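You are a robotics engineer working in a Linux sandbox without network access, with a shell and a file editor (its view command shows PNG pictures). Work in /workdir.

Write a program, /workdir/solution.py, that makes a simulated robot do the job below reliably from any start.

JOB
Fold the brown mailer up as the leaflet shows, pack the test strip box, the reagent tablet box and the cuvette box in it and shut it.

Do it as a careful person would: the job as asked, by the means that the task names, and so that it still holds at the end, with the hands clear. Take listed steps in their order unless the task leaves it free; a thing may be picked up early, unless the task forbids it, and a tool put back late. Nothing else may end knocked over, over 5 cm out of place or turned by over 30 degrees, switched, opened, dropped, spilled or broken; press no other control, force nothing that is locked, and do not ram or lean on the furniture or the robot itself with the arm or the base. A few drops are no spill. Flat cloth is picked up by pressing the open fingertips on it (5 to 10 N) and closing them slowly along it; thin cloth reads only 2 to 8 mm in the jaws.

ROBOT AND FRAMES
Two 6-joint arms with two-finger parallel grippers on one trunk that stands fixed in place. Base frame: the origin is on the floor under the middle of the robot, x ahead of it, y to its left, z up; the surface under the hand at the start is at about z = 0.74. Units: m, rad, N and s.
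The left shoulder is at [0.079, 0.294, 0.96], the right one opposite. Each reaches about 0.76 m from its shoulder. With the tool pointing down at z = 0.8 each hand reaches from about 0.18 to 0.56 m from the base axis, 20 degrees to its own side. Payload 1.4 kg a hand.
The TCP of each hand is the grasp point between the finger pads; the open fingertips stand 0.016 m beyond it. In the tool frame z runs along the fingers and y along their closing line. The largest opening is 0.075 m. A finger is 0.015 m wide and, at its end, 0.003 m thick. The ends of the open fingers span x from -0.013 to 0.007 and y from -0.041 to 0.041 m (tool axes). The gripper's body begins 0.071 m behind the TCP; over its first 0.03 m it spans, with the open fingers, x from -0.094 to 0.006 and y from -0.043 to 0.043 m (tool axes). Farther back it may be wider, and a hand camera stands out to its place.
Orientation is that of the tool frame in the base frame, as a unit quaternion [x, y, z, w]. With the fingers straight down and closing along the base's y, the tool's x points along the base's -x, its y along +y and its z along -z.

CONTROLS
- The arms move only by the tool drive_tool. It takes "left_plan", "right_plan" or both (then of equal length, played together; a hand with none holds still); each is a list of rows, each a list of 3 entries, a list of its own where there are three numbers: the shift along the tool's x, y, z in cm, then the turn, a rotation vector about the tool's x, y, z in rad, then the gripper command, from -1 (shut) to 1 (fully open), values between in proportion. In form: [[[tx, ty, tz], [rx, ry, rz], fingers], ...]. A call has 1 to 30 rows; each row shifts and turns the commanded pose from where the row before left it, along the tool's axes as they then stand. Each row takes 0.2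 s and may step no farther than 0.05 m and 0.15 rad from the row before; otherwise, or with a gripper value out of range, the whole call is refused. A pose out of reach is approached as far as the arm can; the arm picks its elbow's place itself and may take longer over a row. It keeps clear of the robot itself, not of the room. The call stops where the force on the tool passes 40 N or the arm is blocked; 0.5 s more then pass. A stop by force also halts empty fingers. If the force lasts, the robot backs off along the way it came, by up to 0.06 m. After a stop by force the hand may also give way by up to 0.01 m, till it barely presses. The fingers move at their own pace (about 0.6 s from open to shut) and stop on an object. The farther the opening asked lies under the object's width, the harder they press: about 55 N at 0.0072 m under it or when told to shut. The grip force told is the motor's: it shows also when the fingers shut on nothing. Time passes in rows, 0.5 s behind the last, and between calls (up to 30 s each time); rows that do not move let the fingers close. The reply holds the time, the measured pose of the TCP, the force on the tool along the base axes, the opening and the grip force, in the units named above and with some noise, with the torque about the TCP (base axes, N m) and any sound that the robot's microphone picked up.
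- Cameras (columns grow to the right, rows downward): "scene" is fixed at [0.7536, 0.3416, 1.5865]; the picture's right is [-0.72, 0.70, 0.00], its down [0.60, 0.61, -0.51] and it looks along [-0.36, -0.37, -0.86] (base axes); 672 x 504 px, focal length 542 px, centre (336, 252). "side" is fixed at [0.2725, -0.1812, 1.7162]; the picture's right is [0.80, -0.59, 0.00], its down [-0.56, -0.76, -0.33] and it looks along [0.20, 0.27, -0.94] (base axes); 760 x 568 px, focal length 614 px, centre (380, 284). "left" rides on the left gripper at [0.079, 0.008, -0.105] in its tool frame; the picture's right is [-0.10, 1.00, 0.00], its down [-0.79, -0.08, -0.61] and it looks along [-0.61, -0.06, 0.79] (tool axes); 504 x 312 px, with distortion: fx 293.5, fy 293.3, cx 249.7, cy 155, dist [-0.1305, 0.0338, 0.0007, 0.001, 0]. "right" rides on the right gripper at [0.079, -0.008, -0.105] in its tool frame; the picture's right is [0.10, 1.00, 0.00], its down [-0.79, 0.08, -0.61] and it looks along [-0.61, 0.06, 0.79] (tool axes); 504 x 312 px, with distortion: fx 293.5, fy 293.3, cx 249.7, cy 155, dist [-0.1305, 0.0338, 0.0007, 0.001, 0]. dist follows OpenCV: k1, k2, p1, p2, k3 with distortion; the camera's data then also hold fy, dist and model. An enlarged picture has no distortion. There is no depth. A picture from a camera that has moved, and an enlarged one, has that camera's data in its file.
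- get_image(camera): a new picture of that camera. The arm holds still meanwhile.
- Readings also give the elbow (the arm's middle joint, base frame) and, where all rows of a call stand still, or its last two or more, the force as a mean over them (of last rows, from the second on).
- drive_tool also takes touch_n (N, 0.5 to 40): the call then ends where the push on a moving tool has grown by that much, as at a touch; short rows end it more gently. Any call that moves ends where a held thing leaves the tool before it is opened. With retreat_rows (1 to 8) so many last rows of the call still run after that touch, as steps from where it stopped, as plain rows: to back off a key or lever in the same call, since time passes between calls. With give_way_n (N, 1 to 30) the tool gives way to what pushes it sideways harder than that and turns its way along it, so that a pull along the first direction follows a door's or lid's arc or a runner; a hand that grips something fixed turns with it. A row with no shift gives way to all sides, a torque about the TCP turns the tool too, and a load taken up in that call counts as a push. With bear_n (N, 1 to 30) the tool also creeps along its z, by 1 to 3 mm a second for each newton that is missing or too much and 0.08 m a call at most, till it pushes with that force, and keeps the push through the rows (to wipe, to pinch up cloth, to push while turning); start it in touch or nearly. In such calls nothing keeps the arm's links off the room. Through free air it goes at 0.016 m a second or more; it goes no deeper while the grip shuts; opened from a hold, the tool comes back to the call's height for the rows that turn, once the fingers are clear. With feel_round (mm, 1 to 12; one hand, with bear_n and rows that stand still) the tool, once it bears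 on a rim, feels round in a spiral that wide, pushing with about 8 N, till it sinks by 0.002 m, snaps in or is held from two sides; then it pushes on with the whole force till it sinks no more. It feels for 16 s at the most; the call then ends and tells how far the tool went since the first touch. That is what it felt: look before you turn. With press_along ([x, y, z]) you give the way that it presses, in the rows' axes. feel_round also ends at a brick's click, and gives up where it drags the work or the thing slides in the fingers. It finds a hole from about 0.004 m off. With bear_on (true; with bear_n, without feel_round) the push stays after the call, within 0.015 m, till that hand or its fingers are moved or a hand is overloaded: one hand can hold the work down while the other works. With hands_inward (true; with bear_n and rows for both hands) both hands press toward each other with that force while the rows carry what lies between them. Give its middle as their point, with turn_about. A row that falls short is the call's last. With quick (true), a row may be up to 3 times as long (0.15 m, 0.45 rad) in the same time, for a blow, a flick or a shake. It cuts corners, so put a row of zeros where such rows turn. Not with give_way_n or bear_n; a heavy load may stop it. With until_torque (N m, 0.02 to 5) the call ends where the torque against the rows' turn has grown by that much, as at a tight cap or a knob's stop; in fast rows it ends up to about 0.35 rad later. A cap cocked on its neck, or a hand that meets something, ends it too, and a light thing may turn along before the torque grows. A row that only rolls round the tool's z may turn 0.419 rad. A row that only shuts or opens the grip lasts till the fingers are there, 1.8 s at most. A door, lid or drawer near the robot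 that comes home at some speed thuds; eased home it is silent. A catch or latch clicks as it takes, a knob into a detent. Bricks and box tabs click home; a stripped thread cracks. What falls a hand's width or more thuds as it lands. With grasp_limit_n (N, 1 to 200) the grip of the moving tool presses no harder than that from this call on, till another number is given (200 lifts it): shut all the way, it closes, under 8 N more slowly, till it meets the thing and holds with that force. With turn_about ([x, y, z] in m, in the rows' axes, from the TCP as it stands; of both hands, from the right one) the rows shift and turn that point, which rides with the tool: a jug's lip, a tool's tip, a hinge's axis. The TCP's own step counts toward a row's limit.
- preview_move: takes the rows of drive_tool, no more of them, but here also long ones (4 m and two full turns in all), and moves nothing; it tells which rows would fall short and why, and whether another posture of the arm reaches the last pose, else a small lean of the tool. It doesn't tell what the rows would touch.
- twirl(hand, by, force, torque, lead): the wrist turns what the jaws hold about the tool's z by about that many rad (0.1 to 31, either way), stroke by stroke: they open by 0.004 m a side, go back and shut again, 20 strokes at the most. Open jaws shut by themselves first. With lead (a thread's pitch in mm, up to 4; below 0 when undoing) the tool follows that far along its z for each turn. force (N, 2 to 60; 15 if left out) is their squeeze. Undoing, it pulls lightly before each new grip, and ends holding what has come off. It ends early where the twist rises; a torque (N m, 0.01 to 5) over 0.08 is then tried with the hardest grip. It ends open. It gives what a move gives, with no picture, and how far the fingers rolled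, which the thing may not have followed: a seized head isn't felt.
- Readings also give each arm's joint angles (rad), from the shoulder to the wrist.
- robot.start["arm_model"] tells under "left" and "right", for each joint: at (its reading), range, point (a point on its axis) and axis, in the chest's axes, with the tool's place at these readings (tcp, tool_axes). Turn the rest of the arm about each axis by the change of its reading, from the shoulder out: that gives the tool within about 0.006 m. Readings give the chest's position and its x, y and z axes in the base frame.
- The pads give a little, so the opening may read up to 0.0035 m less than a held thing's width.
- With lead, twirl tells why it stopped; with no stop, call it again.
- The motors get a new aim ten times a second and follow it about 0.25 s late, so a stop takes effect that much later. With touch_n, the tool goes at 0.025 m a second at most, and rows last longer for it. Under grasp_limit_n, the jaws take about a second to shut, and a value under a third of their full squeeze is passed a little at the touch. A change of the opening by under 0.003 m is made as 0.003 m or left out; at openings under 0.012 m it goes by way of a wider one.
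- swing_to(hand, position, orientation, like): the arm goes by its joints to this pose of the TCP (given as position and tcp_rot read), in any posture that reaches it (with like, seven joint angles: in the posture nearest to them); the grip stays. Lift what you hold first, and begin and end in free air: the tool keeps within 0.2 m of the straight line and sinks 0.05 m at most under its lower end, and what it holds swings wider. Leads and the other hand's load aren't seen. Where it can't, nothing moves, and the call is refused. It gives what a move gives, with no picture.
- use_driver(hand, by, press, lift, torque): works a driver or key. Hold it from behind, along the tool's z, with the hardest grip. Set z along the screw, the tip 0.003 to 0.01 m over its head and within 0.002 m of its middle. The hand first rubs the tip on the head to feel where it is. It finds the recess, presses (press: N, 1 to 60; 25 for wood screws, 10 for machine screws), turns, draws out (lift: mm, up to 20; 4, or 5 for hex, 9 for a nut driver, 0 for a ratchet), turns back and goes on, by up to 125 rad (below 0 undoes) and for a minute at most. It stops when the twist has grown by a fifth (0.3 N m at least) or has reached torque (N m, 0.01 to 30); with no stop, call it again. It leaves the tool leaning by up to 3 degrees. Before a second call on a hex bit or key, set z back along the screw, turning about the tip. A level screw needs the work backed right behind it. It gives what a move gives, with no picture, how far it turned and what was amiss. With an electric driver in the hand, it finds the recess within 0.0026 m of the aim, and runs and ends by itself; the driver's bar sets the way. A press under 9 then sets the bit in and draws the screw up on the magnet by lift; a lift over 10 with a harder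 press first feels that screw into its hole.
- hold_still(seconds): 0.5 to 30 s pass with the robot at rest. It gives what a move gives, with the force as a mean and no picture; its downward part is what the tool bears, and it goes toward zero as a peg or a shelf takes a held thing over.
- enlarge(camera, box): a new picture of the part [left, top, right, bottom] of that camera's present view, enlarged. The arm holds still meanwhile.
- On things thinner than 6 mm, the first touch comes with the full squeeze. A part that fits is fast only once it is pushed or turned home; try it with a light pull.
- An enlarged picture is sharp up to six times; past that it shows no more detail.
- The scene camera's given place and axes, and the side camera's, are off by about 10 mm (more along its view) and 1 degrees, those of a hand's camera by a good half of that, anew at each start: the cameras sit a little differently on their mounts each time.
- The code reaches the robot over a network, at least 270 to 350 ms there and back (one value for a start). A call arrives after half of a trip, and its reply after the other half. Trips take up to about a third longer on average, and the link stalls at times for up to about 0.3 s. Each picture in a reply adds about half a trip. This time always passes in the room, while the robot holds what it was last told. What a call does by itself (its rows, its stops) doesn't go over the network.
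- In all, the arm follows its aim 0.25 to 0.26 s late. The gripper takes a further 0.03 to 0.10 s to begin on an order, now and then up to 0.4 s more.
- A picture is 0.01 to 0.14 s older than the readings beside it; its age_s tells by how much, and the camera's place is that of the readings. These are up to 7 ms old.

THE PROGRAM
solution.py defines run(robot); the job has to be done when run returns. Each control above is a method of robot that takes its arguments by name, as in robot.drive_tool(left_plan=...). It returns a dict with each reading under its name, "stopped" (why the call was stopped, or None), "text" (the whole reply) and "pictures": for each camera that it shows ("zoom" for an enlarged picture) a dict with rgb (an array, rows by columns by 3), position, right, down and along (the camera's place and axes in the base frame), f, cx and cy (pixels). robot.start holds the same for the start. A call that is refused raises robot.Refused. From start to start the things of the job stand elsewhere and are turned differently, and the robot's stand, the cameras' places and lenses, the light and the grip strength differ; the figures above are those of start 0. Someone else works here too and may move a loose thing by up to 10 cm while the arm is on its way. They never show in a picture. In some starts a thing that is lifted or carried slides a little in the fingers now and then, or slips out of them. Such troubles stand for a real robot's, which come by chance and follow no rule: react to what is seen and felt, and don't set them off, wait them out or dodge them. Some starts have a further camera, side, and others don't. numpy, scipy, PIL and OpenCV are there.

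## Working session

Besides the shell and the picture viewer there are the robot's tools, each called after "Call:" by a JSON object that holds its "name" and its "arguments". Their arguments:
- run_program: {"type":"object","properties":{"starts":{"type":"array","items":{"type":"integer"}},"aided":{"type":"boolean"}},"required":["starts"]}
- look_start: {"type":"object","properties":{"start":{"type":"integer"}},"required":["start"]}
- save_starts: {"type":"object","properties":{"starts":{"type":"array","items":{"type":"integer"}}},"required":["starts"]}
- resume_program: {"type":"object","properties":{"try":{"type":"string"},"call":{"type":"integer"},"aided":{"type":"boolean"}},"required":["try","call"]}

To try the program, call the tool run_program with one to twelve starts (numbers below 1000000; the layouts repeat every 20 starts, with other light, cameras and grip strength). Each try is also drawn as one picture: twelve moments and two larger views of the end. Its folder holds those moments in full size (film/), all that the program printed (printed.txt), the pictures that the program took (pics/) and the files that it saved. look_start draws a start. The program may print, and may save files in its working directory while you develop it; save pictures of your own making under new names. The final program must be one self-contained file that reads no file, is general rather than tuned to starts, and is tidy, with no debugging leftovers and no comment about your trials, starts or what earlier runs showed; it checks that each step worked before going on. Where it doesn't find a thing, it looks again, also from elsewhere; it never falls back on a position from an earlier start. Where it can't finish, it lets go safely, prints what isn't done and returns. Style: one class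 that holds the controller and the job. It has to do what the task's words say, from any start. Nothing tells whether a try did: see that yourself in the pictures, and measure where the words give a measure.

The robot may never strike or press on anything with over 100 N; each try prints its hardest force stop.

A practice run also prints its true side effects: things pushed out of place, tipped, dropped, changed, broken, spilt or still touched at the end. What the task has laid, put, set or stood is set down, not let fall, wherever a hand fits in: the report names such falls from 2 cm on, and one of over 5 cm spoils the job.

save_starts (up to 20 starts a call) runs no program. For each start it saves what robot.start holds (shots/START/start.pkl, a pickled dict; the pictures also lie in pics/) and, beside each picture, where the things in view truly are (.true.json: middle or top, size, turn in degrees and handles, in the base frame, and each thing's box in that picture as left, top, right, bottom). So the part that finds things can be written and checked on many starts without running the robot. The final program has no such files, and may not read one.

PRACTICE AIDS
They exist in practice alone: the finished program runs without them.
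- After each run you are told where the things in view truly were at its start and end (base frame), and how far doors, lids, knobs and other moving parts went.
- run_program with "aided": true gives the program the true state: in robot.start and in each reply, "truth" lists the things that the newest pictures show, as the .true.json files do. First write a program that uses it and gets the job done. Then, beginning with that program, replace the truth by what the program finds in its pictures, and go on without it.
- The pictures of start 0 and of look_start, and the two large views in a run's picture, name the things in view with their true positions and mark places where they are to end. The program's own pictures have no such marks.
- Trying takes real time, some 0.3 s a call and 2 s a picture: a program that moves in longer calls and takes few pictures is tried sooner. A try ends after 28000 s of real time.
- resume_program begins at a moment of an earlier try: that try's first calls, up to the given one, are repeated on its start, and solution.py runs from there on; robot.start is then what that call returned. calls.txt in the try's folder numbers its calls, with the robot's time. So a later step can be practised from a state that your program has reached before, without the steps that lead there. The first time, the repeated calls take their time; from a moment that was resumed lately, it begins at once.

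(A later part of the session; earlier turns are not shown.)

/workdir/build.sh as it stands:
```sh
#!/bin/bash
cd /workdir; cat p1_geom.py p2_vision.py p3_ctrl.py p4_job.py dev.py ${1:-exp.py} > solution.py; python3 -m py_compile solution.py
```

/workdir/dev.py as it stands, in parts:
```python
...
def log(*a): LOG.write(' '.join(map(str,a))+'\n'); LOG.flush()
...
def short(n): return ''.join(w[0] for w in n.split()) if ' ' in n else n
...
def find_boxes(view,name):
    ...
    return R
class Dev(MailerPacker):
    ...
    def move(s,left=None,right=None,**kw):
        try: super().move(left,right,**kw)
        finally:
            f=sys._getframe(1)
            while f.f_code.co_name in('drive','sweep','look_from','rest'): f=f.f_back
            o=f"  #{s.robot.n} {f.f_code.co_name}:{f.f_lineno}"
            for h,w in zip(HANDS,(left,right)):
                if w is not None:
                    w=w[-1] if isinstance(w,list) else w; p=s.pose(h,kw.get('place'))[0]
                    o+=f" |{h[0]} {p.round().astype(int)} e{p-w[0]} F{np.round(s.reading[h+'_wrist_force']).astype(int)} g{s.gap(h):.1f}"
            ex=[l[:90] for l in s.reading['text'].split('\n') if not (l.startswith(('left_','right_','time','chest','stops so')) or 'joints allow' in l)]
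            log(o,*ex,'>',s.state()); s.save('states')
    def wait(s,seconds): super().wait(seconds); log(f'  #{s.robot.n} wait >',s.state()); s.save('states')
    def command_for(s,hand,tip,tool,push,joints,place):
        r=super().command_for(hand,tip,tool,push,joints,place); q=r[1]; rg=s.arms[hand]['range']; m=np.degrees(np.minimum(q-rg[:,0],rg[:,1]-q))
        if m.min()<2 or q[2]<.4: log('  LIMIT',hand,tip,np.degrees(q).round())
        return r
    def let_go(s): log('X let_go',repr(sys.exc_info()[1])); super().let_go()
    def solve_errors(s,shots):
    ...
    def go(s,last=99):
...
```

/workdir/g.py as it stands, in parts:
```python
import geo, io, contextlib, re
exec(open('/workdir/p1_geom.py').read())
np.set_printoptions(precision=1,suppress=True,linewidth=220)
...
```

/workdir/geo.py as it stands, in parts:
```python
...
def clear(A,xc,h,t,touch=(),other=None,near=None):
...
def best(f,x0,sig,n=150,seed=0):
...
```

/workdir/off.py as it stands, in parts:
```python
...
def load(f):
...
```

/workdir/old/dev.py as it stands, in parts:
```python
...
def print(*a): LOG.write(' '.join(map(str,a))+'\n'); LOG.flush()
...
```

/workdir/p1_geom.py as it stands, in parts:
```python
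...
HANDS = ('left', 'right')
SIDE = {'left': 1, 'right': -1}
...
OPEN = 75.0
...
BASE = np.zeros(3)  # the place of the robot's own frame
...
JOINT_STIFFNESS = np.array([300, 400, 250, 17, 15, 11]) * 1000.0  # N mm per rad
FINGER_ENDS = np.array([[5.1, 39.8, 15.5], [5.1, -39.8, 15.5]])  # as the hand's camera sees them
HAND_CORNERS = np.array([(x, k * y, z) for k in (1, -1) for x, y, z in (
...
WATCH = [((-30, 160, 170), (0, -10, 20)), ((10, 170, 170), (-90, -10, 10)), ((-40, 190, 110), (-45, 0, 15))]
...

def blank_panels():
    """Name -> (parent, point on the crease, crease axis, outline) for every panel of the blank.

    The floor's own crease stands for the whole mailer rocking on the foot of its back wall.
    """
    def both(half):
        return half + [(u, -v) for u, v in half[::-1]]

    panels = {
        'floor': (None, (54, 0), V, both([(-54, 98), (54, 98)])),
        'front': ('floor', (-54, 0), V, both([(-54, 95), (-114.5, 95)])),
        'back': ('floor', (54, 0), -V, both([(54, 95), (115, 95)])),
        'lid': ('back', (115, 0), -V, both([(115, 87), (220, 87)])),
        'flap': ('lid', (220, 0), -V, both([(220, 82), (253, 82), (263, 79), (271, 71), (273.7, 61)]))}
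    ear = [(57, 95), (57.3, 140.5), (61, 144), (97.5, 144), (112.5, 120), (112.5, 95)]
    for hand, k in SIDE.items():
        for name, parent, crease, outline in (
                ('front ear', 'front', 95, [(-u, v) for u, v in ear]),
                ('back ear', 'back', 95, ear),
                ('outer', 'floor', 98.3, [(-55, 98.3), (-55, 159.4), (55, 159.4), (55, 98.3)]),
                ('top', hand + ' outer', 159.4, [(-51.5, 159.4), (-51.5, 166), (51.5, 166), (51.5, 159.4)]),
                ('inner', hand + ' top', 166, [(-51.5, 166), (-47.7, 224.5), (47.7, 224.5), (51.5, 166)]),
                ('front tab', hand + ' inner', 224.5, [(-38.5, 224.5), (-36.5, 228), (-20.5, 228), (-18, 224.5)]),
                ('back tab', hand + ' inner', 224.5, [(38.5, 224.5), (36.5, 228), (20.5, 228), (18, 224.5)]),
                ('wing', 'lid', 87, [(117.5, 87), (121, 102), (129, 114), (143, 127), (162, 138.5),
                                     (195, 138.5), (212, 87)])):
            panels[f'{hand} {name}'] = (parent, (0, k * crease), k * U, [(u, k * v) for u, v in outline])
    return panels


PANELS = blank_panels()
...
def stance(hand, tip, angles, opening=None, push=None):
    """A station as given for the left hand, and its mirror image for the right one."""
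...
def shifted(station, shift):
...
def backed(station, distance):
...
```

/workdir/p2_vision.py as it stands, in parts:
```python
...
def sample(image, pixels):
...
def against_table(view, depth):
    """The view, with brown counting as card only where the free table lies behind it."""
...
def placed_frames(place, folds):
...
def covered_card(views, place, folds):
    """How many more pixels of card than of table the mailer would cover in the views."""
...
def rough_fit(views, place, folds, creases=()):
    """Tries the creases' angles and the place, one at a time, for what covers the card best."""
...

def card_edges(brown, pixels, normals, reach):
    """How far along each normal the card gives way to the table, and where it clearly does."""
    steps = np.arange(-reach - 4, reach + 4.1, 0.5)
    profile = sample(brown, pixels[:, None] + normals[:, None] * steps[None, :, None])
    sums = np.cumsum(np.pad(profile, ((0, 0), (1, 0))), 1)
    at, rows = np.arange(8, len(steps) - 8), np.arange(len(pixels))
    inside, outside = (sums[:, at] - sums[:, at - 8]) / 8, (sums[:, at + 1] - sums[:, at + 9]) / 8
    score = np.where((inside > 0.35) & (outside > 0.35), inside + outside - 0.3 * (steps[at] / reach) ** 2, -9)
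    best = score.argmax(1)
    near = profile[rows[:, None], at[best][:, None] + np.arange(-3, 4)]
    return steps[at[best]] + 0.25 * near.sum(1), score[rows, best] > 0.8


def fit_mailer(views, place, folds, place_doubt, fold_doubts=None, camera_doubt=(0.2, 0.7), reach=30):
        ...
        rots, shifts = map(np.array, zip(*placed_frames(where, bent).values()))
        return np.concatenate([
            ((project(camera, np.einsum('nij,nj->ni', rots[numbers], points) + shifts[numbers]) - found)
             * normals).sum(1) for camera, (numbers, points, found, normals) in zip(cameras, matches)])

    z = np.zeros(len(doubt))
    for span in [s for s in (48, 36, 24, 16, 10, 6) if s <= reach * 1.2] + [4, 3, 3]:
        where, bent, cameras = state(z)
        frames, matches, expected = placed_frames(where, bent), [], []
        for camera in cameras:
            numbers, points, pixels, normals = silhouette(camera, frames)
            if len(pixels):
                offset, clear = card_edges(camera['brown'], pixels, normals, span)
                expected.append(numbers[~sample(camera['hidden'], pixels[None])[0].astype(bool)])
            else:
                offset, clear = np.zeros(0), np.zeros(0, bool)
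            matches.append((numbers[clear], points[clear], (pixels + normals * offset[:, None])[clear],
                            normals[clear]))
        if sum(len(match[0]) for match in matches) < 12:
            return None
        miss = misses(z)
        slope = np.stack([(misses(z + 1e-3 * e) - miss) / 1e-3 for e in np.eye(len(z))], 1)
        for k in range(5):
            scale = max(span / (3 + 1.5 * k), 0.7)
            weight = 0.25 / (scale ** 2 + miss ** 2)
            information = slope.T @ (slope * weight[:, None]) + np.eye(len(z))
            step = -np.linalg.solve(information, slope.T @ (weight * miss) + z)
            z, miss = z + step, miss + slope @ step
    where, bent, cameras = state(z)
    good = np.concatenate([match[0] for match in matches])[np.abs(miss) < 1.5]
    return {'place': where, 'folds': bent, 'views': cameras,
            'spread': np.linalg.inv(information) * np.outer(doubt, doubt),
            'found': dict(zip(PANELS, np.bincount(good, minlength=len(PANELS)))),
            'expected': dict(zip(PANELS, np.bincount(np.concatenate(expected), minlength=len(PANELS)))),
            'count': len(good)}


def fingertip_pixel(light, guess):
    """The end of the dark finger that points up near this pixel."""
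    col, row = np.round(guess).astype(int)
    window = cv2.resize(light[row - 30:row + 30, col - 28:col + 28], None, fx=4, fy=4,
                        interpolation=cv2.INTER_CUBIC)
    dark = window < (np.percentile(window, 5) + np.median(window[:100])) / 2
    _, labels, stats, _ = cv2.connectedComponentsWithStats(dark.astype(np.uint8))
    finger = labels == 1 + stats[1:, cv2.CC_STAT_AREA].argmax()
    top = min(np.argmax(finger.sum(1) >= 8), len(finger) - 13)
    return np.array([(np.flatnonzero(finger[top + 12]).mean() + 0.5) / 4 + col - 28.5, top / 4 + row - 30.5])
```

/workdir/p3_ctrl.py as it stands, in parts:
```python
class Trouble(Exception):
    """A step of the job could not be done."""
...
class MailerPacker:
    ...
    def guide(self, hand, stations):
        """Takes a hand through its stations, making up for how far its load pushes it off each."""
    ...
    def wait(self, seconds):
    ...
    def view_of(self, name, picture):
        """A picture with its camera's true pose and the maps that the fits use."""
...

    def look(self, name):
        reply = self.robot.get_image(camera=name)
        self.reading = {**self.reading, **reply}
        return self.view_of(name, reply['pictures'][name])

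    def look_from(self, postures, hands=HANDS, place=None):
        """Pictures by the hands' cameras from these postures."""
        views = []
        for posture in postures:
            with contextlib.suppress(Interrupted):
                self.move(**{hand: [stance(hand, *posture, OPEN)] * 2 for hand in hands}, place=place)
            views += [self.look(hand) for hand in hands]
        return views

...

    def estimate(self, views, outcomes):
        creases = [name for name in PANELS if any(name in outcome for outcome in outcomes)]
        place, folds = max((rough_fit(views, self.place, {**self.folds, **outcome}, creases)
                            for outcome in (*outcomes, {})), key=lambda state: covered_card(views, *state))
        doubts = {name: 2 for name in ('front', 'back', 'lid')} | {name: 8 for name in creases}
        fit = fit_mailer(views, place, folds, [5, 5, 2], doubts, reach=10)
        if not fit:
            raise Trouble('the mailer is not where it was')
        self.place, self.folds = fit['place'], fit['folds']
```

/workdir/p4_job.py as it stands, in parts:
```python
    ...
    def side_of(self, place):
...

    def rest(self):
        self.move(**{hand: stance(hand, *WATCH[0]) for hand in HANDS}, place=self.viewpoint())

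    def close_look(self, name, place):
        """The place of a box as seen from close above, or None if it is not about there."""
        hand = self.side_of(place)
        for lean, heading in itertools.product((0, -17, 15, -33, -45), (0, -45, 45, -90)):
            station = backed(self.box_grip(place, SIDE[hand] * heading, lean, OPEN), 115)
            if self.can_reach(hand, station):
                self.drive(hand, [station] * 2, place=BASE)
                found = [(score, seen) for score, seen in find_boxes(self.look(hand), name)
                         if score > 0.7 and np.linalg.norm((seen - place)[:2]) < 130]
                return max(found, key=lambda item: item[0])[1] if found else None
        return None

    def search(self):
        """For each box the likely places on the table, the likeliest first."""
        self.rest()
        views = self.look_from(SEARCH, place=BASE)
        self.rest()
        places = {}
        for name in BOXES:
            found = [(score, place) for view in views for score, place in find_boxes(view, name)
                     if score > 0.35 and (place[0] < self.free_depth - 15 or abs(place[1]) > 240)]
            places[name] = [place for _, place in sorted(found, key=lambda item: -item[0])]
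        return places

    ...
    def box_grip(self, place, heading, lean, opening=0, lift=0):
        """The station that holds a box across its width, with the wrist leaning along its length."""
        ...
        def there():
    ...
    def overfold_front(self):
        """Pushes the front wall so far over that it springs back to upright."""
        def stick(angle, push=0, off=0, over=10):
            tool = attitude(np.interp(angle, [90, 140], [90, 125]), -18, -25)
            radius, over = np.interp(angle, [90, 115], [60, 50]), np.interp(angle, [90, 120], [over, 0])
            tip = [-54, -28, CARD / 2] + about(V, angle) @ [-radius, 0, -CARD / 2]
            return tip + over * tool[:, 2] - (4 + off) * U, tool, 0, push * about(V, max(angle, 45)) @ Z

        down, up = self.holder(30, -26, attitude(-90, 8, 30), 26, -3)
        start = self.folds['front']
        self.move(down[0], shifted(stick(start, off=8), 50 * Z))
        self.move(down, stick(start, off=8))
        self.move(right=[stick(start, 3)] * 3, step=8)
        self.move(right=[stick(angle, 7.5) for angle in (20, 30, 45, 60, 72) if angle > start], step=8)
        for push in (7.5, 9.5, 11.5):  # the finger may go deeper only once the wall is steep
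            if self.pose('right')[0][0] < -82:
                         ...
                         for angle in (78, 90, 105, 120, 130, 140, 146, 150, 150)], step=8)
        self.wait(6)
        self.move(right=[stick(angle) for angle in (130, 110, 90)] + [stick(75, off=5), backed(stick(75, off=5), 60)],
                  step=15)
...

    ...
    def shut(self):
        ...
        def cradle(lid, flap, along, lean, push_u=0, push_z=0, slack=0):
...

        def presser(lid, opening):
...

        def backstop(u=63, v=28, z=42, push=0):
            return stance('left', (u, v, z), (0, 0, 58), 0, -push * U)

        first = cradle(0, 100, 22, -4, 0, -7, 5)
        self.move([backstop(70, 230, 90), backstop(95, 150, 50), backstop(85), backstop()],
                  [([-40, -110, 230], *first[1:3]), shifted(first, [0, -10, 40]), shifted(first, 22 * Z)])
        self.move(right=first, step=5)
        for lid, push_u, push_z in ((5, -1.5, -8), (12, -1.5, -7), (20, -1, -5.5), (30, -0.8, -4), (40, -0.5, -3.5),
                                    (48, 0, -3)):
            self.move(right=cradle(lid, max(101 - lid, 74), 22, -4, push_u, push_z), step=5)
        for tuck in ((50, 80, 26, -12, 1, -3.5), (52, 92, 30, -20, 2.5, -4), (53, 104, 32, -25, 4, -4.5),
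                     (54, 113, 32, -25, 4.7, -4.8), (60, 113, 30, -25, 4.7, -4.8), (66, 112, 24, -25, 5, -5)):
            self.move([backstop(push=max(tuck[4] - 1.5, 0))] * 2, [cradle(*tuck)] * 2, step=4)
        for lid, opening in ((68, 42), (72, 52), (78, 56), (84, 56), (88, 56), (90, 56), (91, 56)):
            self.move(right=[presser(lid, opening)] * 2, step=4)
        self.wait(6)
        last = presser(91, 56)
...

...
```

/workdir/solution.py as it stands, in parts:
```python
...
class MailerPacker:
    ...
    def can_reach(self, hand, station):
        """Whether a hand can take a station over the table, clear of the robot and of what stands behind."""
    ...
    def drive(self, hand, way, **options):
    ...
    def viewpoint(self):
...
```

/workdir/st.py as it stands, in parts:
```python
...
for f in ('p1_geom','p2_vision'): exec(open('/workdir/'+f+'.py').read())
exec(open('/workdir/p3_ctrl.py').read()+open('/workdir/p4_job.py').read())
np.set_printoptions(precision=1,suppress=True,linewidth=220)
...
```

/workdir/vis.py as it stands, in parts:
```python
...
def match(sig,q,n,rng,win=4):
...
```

```bash
cd /workdir && python - <<'E'
s=open('p3_ctrl.py').read()
old=s[s.index("    def look(self, name):"):s.index("    def look_from(")]
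new='''    def look(self, name):
        """A picture, taken again if the arm was still swinging."""
        for _ in range(3):
            view = self.view_of(name, self.robot.get_image(camera=name)['pictures'][name])
            if name not in HANDS or np.linalg.norm(view['mount'][1] - CAMERA * [1, SIDE[name], 1]) < 2.5:
                break
            self.wait(1)
        return view

'''
s=s.replace(old,new)
old=s[s.index("    def estimate(self, views, outcomes):"):]
new='''    def estimate(self, views, outcomes):
        views = [against_table(view, self.free_depth) for view in views]
        creases = [name for name in PANELS if any(name in outcome for outcome in outcomes)]
        guesses = [{**self.folds, **outcome} for outcome in (*outcomes, {})]
        doubts = {name: 2 for name in ('front', 'back', 'lid')} | {name: 8 for name in creases}
        for moved in (False, True):
            place, folds = max((rough_fit(views, wide_fit(views, self.place, folds) if moved else self.place,
                                          folds, creases) for folds in guesses),
                               key=lambda state: covered_card(views, *state))
            fit = fit_mailer(views, place, folds, [5, 5, 2], doubts, reach=10)
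            if fit and fit['count'] > 0.3 * fit['expected']:
                self.place, self.folds = fit['place'], fit['folds']
                return
        raise Trouble('the mailer is not where it was')

'''
s=s.replace(old,new)
open('p3_ctrl.py','w').write(s)
s=open('p1_geom.py').read()
s=s.replace("FINGER_ENDS =","CAMERA = np.array([79, 8, -105])  # on the left hand, from its TCP\nFINGER_ENDS =")
open('p1_geom.py','w').write(s)
s=open('p2_vision.py').read()
s=s.replace('''def card_edges(''','''def wide_fit(views, place, folds):
    """The place, within a hand's breadth of this one, at which the mailer covers the card best."""
    changes = itertools.product(range(-120, 121, 30), range(-120, 121, 30), range(-30, 31, 15))
    return max((place + change for change in changes), key=lambda moved: covered_card(views, moved, folds))


def card_edges(''')
s=s.replace("frames, matches, expected = placed_frames(where, bent), [], []","frames, matches, expected = placed_frames(where, bent), [], 0")
s=s.replace("expected.append(numbers[~sample(camera['hidden'], pixels[None])[0].astype(bool)])","expected += (sample(camera['hidden'], pixels[None]) == 0).sum()")
old=s[s.index("    good = np.concatenate([match[0]"):s.index("def fingertip_pixel")]
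new='''    return {'place': where, 'folds': bent, 'views': cameras, 'count': (np.abs(miss) < 1.5).sum(), 'expected': expected,
            'spread': np.linalg.inv(information) * np.outer(doubt, doubt)}


'''
s=s.replace(old,new)
open('p2_vision.py','w').write(s)
E
grep -n "found'\]\|expected'\]" p*.py dev.py
cat > t.py <<'E'
from off import *
import sys
class E(MailerPacker):
    def __init__(s): pass
_f=fit_mailer; L=[]
def fit_mailer(*a,**k):
    r=_f(*a,**k); L.append(f"{r['count']}/{r['expected']}={r['count']/r['expected']:.2f}" if r else None); return r
D={'10':654,'19':590,'2':770}
rng=np.random.default_rng(0)
for r in sys.argv[1:]:
  for f in sorted(glob.glob(f'runs/070_start{r}/sv_*'))[::2]:
    d=load(f); out=[]
    for m in (0,1):
        a=rng.uniform(0,7); sh=m*np.r_[np.array([np.cos(a),np.sin(a)])*rng.uniform(55,100),rng.uniform(-15,15)]
        s=E(); s.free_depth=D[r]; s.place=d['place']+sh; s.folds=dict(d['folds']); L.clear(); t=time.time()
        try: s.estimate(d['views'],d['creases'])
        except Trouble: L.append('LOST')
        out.append(f"{s.place-d['tplace']} {L} {time.time()-t:.0f}s "+' '.join(f'{short(k)}={v:.0f}({s.folds[k]:.0f})' for k,v in d['tfolds'].items() if abs(s.folds[k]-v)>6 and k.split()[-1] not in('top','inner')))
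    print(r,f[-11:-8],' | '.join(out),flush=True)
E
(python t.py 10 19 > /tmp/a.txt &  python t.py 2 > /tmp/b.txt; wait); cat /tmp/a.txt /tmp/b.txt
```

```text
p3_ctrl.py:305:            if fit and fit['count'] > 0.3 * fit['expected']:
10 110 [-0.7 -0.   0.1] [] 2s  | [ 2.  -1.7  0.9] [] 1s 
10 147 [-1.7 -0.   0.2] [] 2s  | [-1.4  0.1  0.2] [] 1s 
10 187 [-0.2 -0.5  0.6] [] 1s  | [-0.1 -0.3  0.6] [] 1s 
10 215 [ 0.2  0.2 -0.1] [] 2s  | [ 0.3  0.2 -0.1] [] 2s 
10 250 [ 0.2 -0.4 -0.3] [] 1s  | [ 0.4 -0.3 -0.3] [] 1s lfe=89(-2)
10 284 [-0.5  0.4 -0.3] [] 2s  | [-0.3  0.4 -0.3] [] 1s lbe=84(42)
10 310 [1.2 1.1 0.6] [] 0s  | [0.8 1.2 0.5] [] 0s 
10 351 [ 1.9  3.3 -0.6] [] 0s  | [ 2.2  3.5 -0.7] [] 0s 
10 394 [0.8 0.9 0.1] [] 1s  | [0.8 1.2 0.1] [] 1s 
10 424 [0.7 1.2 0.1] [] 1s  | [0.7 1.2 0.1] [] 1s 
10 465 [0.4 1.  0.2] [] 2s  | [0.4 1.  0.2] [] 1s 
10 491 [ 1.2  0.9 -0.6] [] 1s  | [ 1.3  0.9 -0.5] [] 1s 
10 517 [ 0.9  1.1 -0.3] [] 2s  | [ 0.7  1.2 -0.3] [] 1s rw=86(-29)
19 076 [-0.9  1.2  0.5] [] 2s  | [-1.   1.2  0.5] [] 1s 
19 118 [-0.5  0.6 -0. ] [] 1s  | [-0.5  0.6 -0. ] [] 1s 
19 155 [-0.7  1.1  0.2] [] 1s  | [-0.7  1.1  0.2] [] 4s 
19 183 [-0.3  0.8  0.8] [] 2s  | [-0.3  0.7  0.8] [] 2s 
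19 218 [-0.2 -0.4  0.4] [] 1s  | [-0.2 -0.4  0.4] [] 1s 
19 252 [-0.2  0.3  0.5] [] 1s  | [ 2.7  1.5 -0.5] [] 1s 
19 278 [0.4 1.1 0.5] [] 0s  | [3.2 0.3 1.5] [] 0s 
19 320 [ 2.   2.2 -0.5] [] 0s  | [ 1.   1.5 -0.1] [] 0s 
19 364 [ 1.   0.5 -0.3] [] 0s  | [ 0.9  0.6 -0.3] [] 0s 
19 394 [ 0.9  0.6 -0.2] [] 0s  | [ 0.9  0.6 -0.2] [] 2s 
19 433 [0.8 0.4 0.3] [] 1s  | [0.8 0.2 0.2] [] 1s rw=0(132)
19 463 [0.2 0.3 0.7] [] 1s  | [0.3 0.3 0.7] [] 1s 
19 493 [0.3 0.8 0.2] [] 1s  | [0.3 0.7 0.2] [] 1s 
2 082 [-1.6  0.2 -0.3] [] 2s  | [-1.3  0.2 -0.3] [] 2s 
2 124 [-0.7  0.5  0.3] [] 2s  | [-0.7  0.5  0.3] [] 5s 
2 161 [-0.4 -0.1 -0. ] [] 1s  | [-0.5  0.1 -0. ] [] 1s 
2 196 [-0.6  0.8 -0. ] [] 2s  | [-0.5  0.8 -0. ] [] 3s 
2 230 [-0.2  0.7  0. ] [] 1s  | [-0.2  0.7  0. ] [] 2s rfe=90(6)
2 264 [-0.5  0.8 -0.2] [] 1s  | [-0.6  0.7 -0.2] [] 2s rbe=87(104)
2 305 [-0.6  1.2 -0.3] [] 2s  | [-0.6  1.2 -0.3] [] 3s 
2 344 [ 0.1  0.9 -0.3] [] 2s  | [ 0.1  1.2 -0.2] [] 3s 
2 374 [-0.1  0.7 -0.3] [] 1s  | [-0.1  0.9 -0.3] [] 1s 
2 411 [ 0.9  2.5 -0.3] [] 1s lw=4(12) | [ 1.   2.5 -0.3] [] 1s lw=4(12)
2 436 [-2.3 -0.9 -1.6] [] 0s  | [-2.2 -0.9 -1.6] [] 0s 
2 479 [-0.6  1.1 -0. ] [] 2s  | [-0.5  1.1  0. ] [] 2s 
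2 545 [-1.2  0.9 -0.7] [] 1s  | [-77.2  22.8   6.5] ['LOST'] 4s 
```

```bash
cd /workdir && python - <<'E'
s=open('p3_ctrl.py').read()
old=s[s.index("        guesses = [{**self.folds, **outcome} for outcome in (*outcomes, {})]"):]
new='''        doubts = {name: 2 for name in ('front', 'back', 'lid')} | {name: 8 for name in creases}
        start = self.place
        for _ in range(4):
            place, folds = max((rough_fit(views, start, {**self.folds, **outcome}, creases)
                                for outcome in (*outcomes, {})), key=lambda state: covered_card(views, *state))
            fit = fit_mailer(views, place, folds, [5, 5, 2], doubts, reach=10)
            if not fit or fit['count'] < 0.3 * fit['expected']:
                start = wide_fit(views, start, self.folds)
            elif np.linalg.norm((fit['place'] - start)[:2]) > 25:
                start = fit['place']
            else:
                self.place, self.folds = fit['place'], fit['folds']
                return
        raise Trouble('the mailer is not where it was')

'''
s=s.replace(old,new)
open('p3_ctrl.py','w').write(s)
s=open('t.py').read()
s=s.replace("def fit_mailer(*a,**k):","def fm(*a,**k):").replace("D={'10'","import off; off.fit_mailer=fm\nD={'10'").replace("[::2]","[1::2]")
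open('t.py','w').write(s)
E
(python t.py 10 19 > /tmp/a.txt &  python t.py 2 > /tmp/b.txt; wait); cat /tmp/a.txt /tmp/b.txt | sed "s/'//g"
```

```text
10 121 [-0.5 -0.5 -0.4] [1842/1916=0.96] 1s  | [-0.5 -0.5 -0.4] [1007/1921=0.52, 1839/1913=0.96] 2s 
10 163 [-0.3 -0.3  0.1] [1461/1863=0.78] 1s  | [-0.3 -0.3  0.1] [350/1848=0.19, 1453/1849=0.79] 4s 
10 198 [ 0.2 -0.1 -0.1] [1433/1874=0.76] 1s  | [ 0.2 -0.1 -0.1] [1437/1877=0.77, 1442/1882=0.77] 2s 
10 233 [-0.3  0.5  0.2] [1325/1593=0.83] 2s  | [-0.3  0.5  0.2] [1323/1591=0.83, 1325/1593=0.83] 5s 
10 267 [-0.   0.9 -0.2] [1172/1467=0.80] 1s  | [-0.   0.9 -0.2] [1154/1498=0.77, 1177/1474=0.80] 2s 
10 301 [0.6 1.1 0.1] [1175/1477=0.80] 1s  | [0.6 1.1 0.1] [1157/1469=0.79, 1169/1474=0.79] 3s 
10 342 [ 0.9  0.8 -0.5] [1070/1388=0.77] 2s  | [ 0.9  0.9 -0.6] [1005/1301=0.77, 1017/1341=0.76] 5s 
10 379 [1.2 0.8 0. ] [966/1194=0.81] 3s  | [1.1 0.9 0.1] [873/1174=0.74, 1001/1229=0.81] 6s 
10 409 [0.7 0.6 0. ] [950/1152=0.82] 0s  | [0.7 0.7 0.1] [963/1168=0.82, 965/1170=0.82] 1s 
10 449 [ 0.6  1.  -0.1] [480/583=0.82] 0s lw=4(13) | [ 0.6  1.  -0.1] [483/587=0.82, 478/582=0.82] 1s lw=4(13)
10 481 [ 1.1  1.2 -0.2] [494/616=0.80] 0s lw=3(13) | [ 1.1  1.2 -0.2] [484/609=0.79, 491/615=0.80] 1s lw=3(13)
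10 507 [ 1.   1.6 -0.1] [490/604=0.81] 0s lw=4(13) | [ 0.9  1.6 -0.1] [425/575=0.74, 489/602=0.81] 1s lw=4(13)
19 102 [-2.4  0.9  0.4] [1710/1892=0.90] 1s  | [-2.4  0.9  0.4] [1707/1891=0.90, 1708/1890=0.90] 2s 
19 129 [0.3 0.6 0.6] [1339/1765=0.76] 0s  | [0.3 0.6 0.6] [1332/1759=0.76, 1338/1765=0.76] 1s 
19 166 [-0.2  0.9  0.7] [1384/1865=0.74] 0s  | [-0.2  1.   0.7] [1374/1855=0.74, 1366/1845=0.74] 1s 
19 201 [-0.7  1.   0. ] [1308/1634=0.80] 2s  | [-0.7  1.   0. ] [453/1851=0.24, 1304/1628=0.80] 4s 
19 235 [0.  0.9 0.2] [1133/1453=0.78] 1s  | [0.1 0.9 0.2] [1119/1471=0.76, 1132/1451=0.78] 2s 
19 269 [-0.2  0.1  0.1] [1109/1410=0.79] 1s  | [-0.2  0.1  0.1] [1101/1400=0.79, 1107/1408=0.79] 2s 
19 311 [0.4 0.7 0.3] [1031/1333=0.77] 2s  | [0.2 0.7 0.4] [1012/1308=0.77, 1034/1346=0.77] 4s 
19 349 [ 1.1  0.2 -0.3] [984/1247=0.79] 2s  | [ 1.   0.6 -0.3] [345/1516=0.23, 954/1207=0.79] 5s 
19 379 [ 0.9  0.3 -0.3] [929/1178=0.79] 0s  | [ 0.9  0.3 -0.3] [935/1184=0.79, 936/1186=0.79] 1s 
19 419 [0.8 1.8 0. ] [457/567=0.81] 0s lw=4(12) | [0.8 1.8 0. ] [453/562=0.81, 456/567=0.80] 1s lw=4(12)
19 449 [0.7 2.9 0.6] [472/575=0.82] 0s lw=4(12) | [0.7 2.8 0.6] [213/561=0.38, 475/579=0.82] 1s lw=4(12)
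19 479 [0.6 2.2 0.2] [466/563=0.83] 0s lw=4(12) | [0.6 2.2 0.2] [466/561=0.83, 469/566=0.83] 1s lw=4(12)
2 108 [-3.2  0.7 -0.5] [1421/1862=0.76] 2s  | [-3.2  0.7 -0.5] [1419/1861=0.76, 1422/1859=0.76] 3s 
2 150 [-0.5  0.9  0.2] [1251/1908=0.66] 1s  | [-0.5  0.9  0.2] [514/1906=0.27, 1252/1932=0.65] 3s 
2 178 [-1.3  0.8  0. ] [1365/1687=0.81] 1s  | [-1.3  0.8  0. ] [1290/1733=0.74, 1362/1687=0.81] 3s 
2 213 [-0.3  0.5 -0.7] [1295/1545=0.84] 1s  | [-0.3  0.5 -0.7] [1294/1546=0.84, 1299/1551=0.84] 2s 
2 247 [-0.9  0.6 -0.7] [1359/1577=0.86] 1s  | [-0.9  0.6 -0.7] [1349/1566=0.86, 1356/1576=0.86] 2s 
2 273 [-0.4  0.2 -0.1] [556/652=0.85] 0s  | [-0.5  0.2 -0.1] [564/658=0.86, 556/652=0.85] 1s 
2 314 [ 0.3  2.  -0.5] [391/667=0.59] 0s  | [ 0.2  2.  -0.5] [417/668=0.62, 383/664=0.58] 0s 
2 359 [-0.2  0.6 -0.4] [1030/1223=0.84] 1s  | [-0.2  0.6 -0.4] [1033/1224=0.84, 1039/1231=0.84] 2s 
2 389 [-0.2  1.3 -0.3] [1023/1204=0.85] 1s  | [-0.2  1.3 -0.3] [1040/1222=0.85, 1028/1209=0.85] 2s 
2 427 [ 0.1  1.5 -0.3] [1063/1218=0.87] 1s  | [ 0.1  1.5 -0.3] [1060/1218=0.87, 1066/1220=0.87] 3s 
2 452 [-0.2  0.  -0. ] [1029/1127=0.91] 1s  | [-0.2  0.  -0. ] [1038/1137=0.91, 1031/1130=0.91] 2s 
2 512 [-0.4  1.2 -0.4] [1014/1094=0.93] 2s  | [-0.4  1.2 -0.4] [905/1108=0.82, 1010/1092=0.92] 4s 
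```

```bash
cd /workdir && python - <<'E'
s=open('p4_job.py').read()
old=s[s.index("    def rest(self):"):s.index("    def search(self):")]
new='''    def rest(self):
        with contextlib.suppress(Interrupted):
            self.move(**{hand: stance(hand, *WATCH[0]) for hand in HANDS}, place=self.viewpoint())

    def close_look(self, name, place):
        """The place of a box as seen from close above, or None if it is not about there."""
        hand = self.side_of(place)
        for lean, heading in itertools.product((0, -17, 15, -33, -45), (0, -45, 45, -90)):
            station = backed(self.box_grip(place, SIDE[hand] * heading, lean, OPEN), 115)
            if self.can_reach(hand, station):
                with contextlib.suppress(Interrupted):
                    self.drive(hand, [station] * 2, place=BASE)
                found = [(score, seen) for score, seen in find_boxes(self.look(hand), name)
                         if score > 0.7 and np.linalg.norm((seen - place)[:2]) < 130]
                return max(found, key=lambda item: item[0])[1] if found else None
        return None

'''
s=s.replace(old,new)
old=s[s.index("        first = cradle(0, 100, 22"):s.index("        self.wait(6)\n        last = presser")]
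new='''        first = cradle(0, 100, 22, -4, 0, -7, 5)
        self.move([backstop(70, 230, 90), backstop(95, 150, 50), backstop(85), backstop(65)],
                  [([-40, -110, 230], *first[1:3]), shifted(first, [0, -10, 40]), shifted(first, 22 * Z)])
        for station in (first, *(cradle(lid, max(101 - lid, 74), 22, -4, push_u, push_z) for lid, push_u, push_z in (
                (5, -1.5, -8), (12, -1.5, -7), (20, -1, -5.5), (30, -0.8, -4), (40, -0.5, -3.5)))):
            with contextlib.suppress(Slipped):
                self.move(right=station, step=5)
        self.move(backstop(push=0.5))
        self.guide('right', [cradle(*tuck) for tuck in TUCK] + [presser(lid, opening) for lid, opening in (
            (72, 42), (76, 52), (81, 56))])
        for lid in (86, 89, 91):
            self.move(right=[presser(lid, 56)] * 2, step=4)
'''
s=s.replace(old,new)
s=s.replace("def backstop(u=63, v=28, z=42, push=0):","def backstop(u=60, v=15, z=42, push=0):")
open('p4_job.py','w').write(s)
s=open('p1_geom.py').read()
s=s.replace('''

def blank_panels():''','''
# The way of the fingers that tuck the flap in: the angles of lid and flap, how far down the flap
# the finger bears, the lean and the push along u and z.
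TUCK = [(47, 74, 22, -4, 0, -3), (50, 82, 26, -12, 1, -3.5), (52, 95, 30, -20, 2.5, -4), (53, 108, 32, -25, 4, -4.5),
        (54, 120, 32, -25, 4.7, -4.8), (59, 119, 31, -25, 4.7, -4.8), (64, 115, 27, -25, 5, -5),
        (69, 110, 22, -25, 5, -5)]


def blank_panels():''')
open('p1_geom.py','w').write(s)
s=open('dev.py').read()
s=s.replace('''    def command_for(s,hand,tip,tool,push,joints,place):
        r=super().command_for(hand,tip,tool,push,joints,place); q=r[1]; rg=s.arms[hand]['range']; m=np.degrees(np.minimum(q-rg[:,0],rg[:,1]-q))
        if m.min()<2 or q[2]<.4: log('  LIMIT',hand,tip,np.degrees(q).round())
        return r
''','')
s=s.replace("in('drive','sweep','look_from','rest')","in('drive','sweep','look_from','rest','guide')").replace("l[:90]","l[:60]+l[60:][-70:]")
open('dev.py','w').write(s)
E
grep -n "backstop" p4_job.py; cat > exp.py <<'E'
def run(robot):
    Dev(robot,'070_start2/ck18').go()
E
./build.sh; python -m pyflakes solution.py 2>/dev/null | head
```

```text
490:        def backstop(u=60, v=15, z=42, push=0):
494:        self.move([backstop(70, 230, 90), backstop(95, 150, 50), backstop(85), backstop(65)],
500:        self.move(backstop(push=0.5))
507:        self.move([backstop(90, 60, 45), backstop(90, 220, 100)],
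```

```bash
cd /workdir; ls; cat exp.py; wc -l p1_geom.py p2_vision.py p3_ctrl.py p4_job.py dev.py; cat build.sh l.sh
```

```text
__pycache__
boxds.py
build.sh
cal1.py
cal2.py
cal3.py
cal4.py
cal5.py
cal6.py
dev.py
exp.py
g.py
geo.py
k.py
l.sh
l2.sh
lib0.py
log.sh
montage.py
mos.py
mos2.py
off.py
old
p1_geom.py
p2_vision.py
p3_ctrl.py
p4_job.py
pics
reach.py
rect.py
rect2.py
runs
shots
show.sh
solution.py
st.py
start0
t.py
t1.py
t2.py
top.py
v
vis.py
def run(robot):
    Dev(robot,'070_start2/ck18').go()
  227 p1_geom.py
  338 p2_vision.py
  312 p3_ctrl.py
  559 p4_job.py
  104 dev.py
 1540 total
#!/bin/bash
cd /workdir; cat p1_geom.py p2_vision.py p3_ctrl.py p4_job.py dev.py ${1:-exp.py} > solution.py; python3 -m py_compile solution.py
#!/bin/bash
# l.sh [run number] [egrep pattern]: the logs of a run's starts
n=${1:-$(ls runs | sort -V | tail -1 | cut -d_ -f1)}; [ "$n" = . ] && n=$(ls runs | sort -V | tail -1 | cut -d_ -f1)
for d in runs/${n}*; do echo "#### $d"; grep -E "${2:-^[^ ]|LIMIT|stopp|reach}" $d/log.txt | cut -c1-${W:-230}; cat $d/printed.txt; done
```

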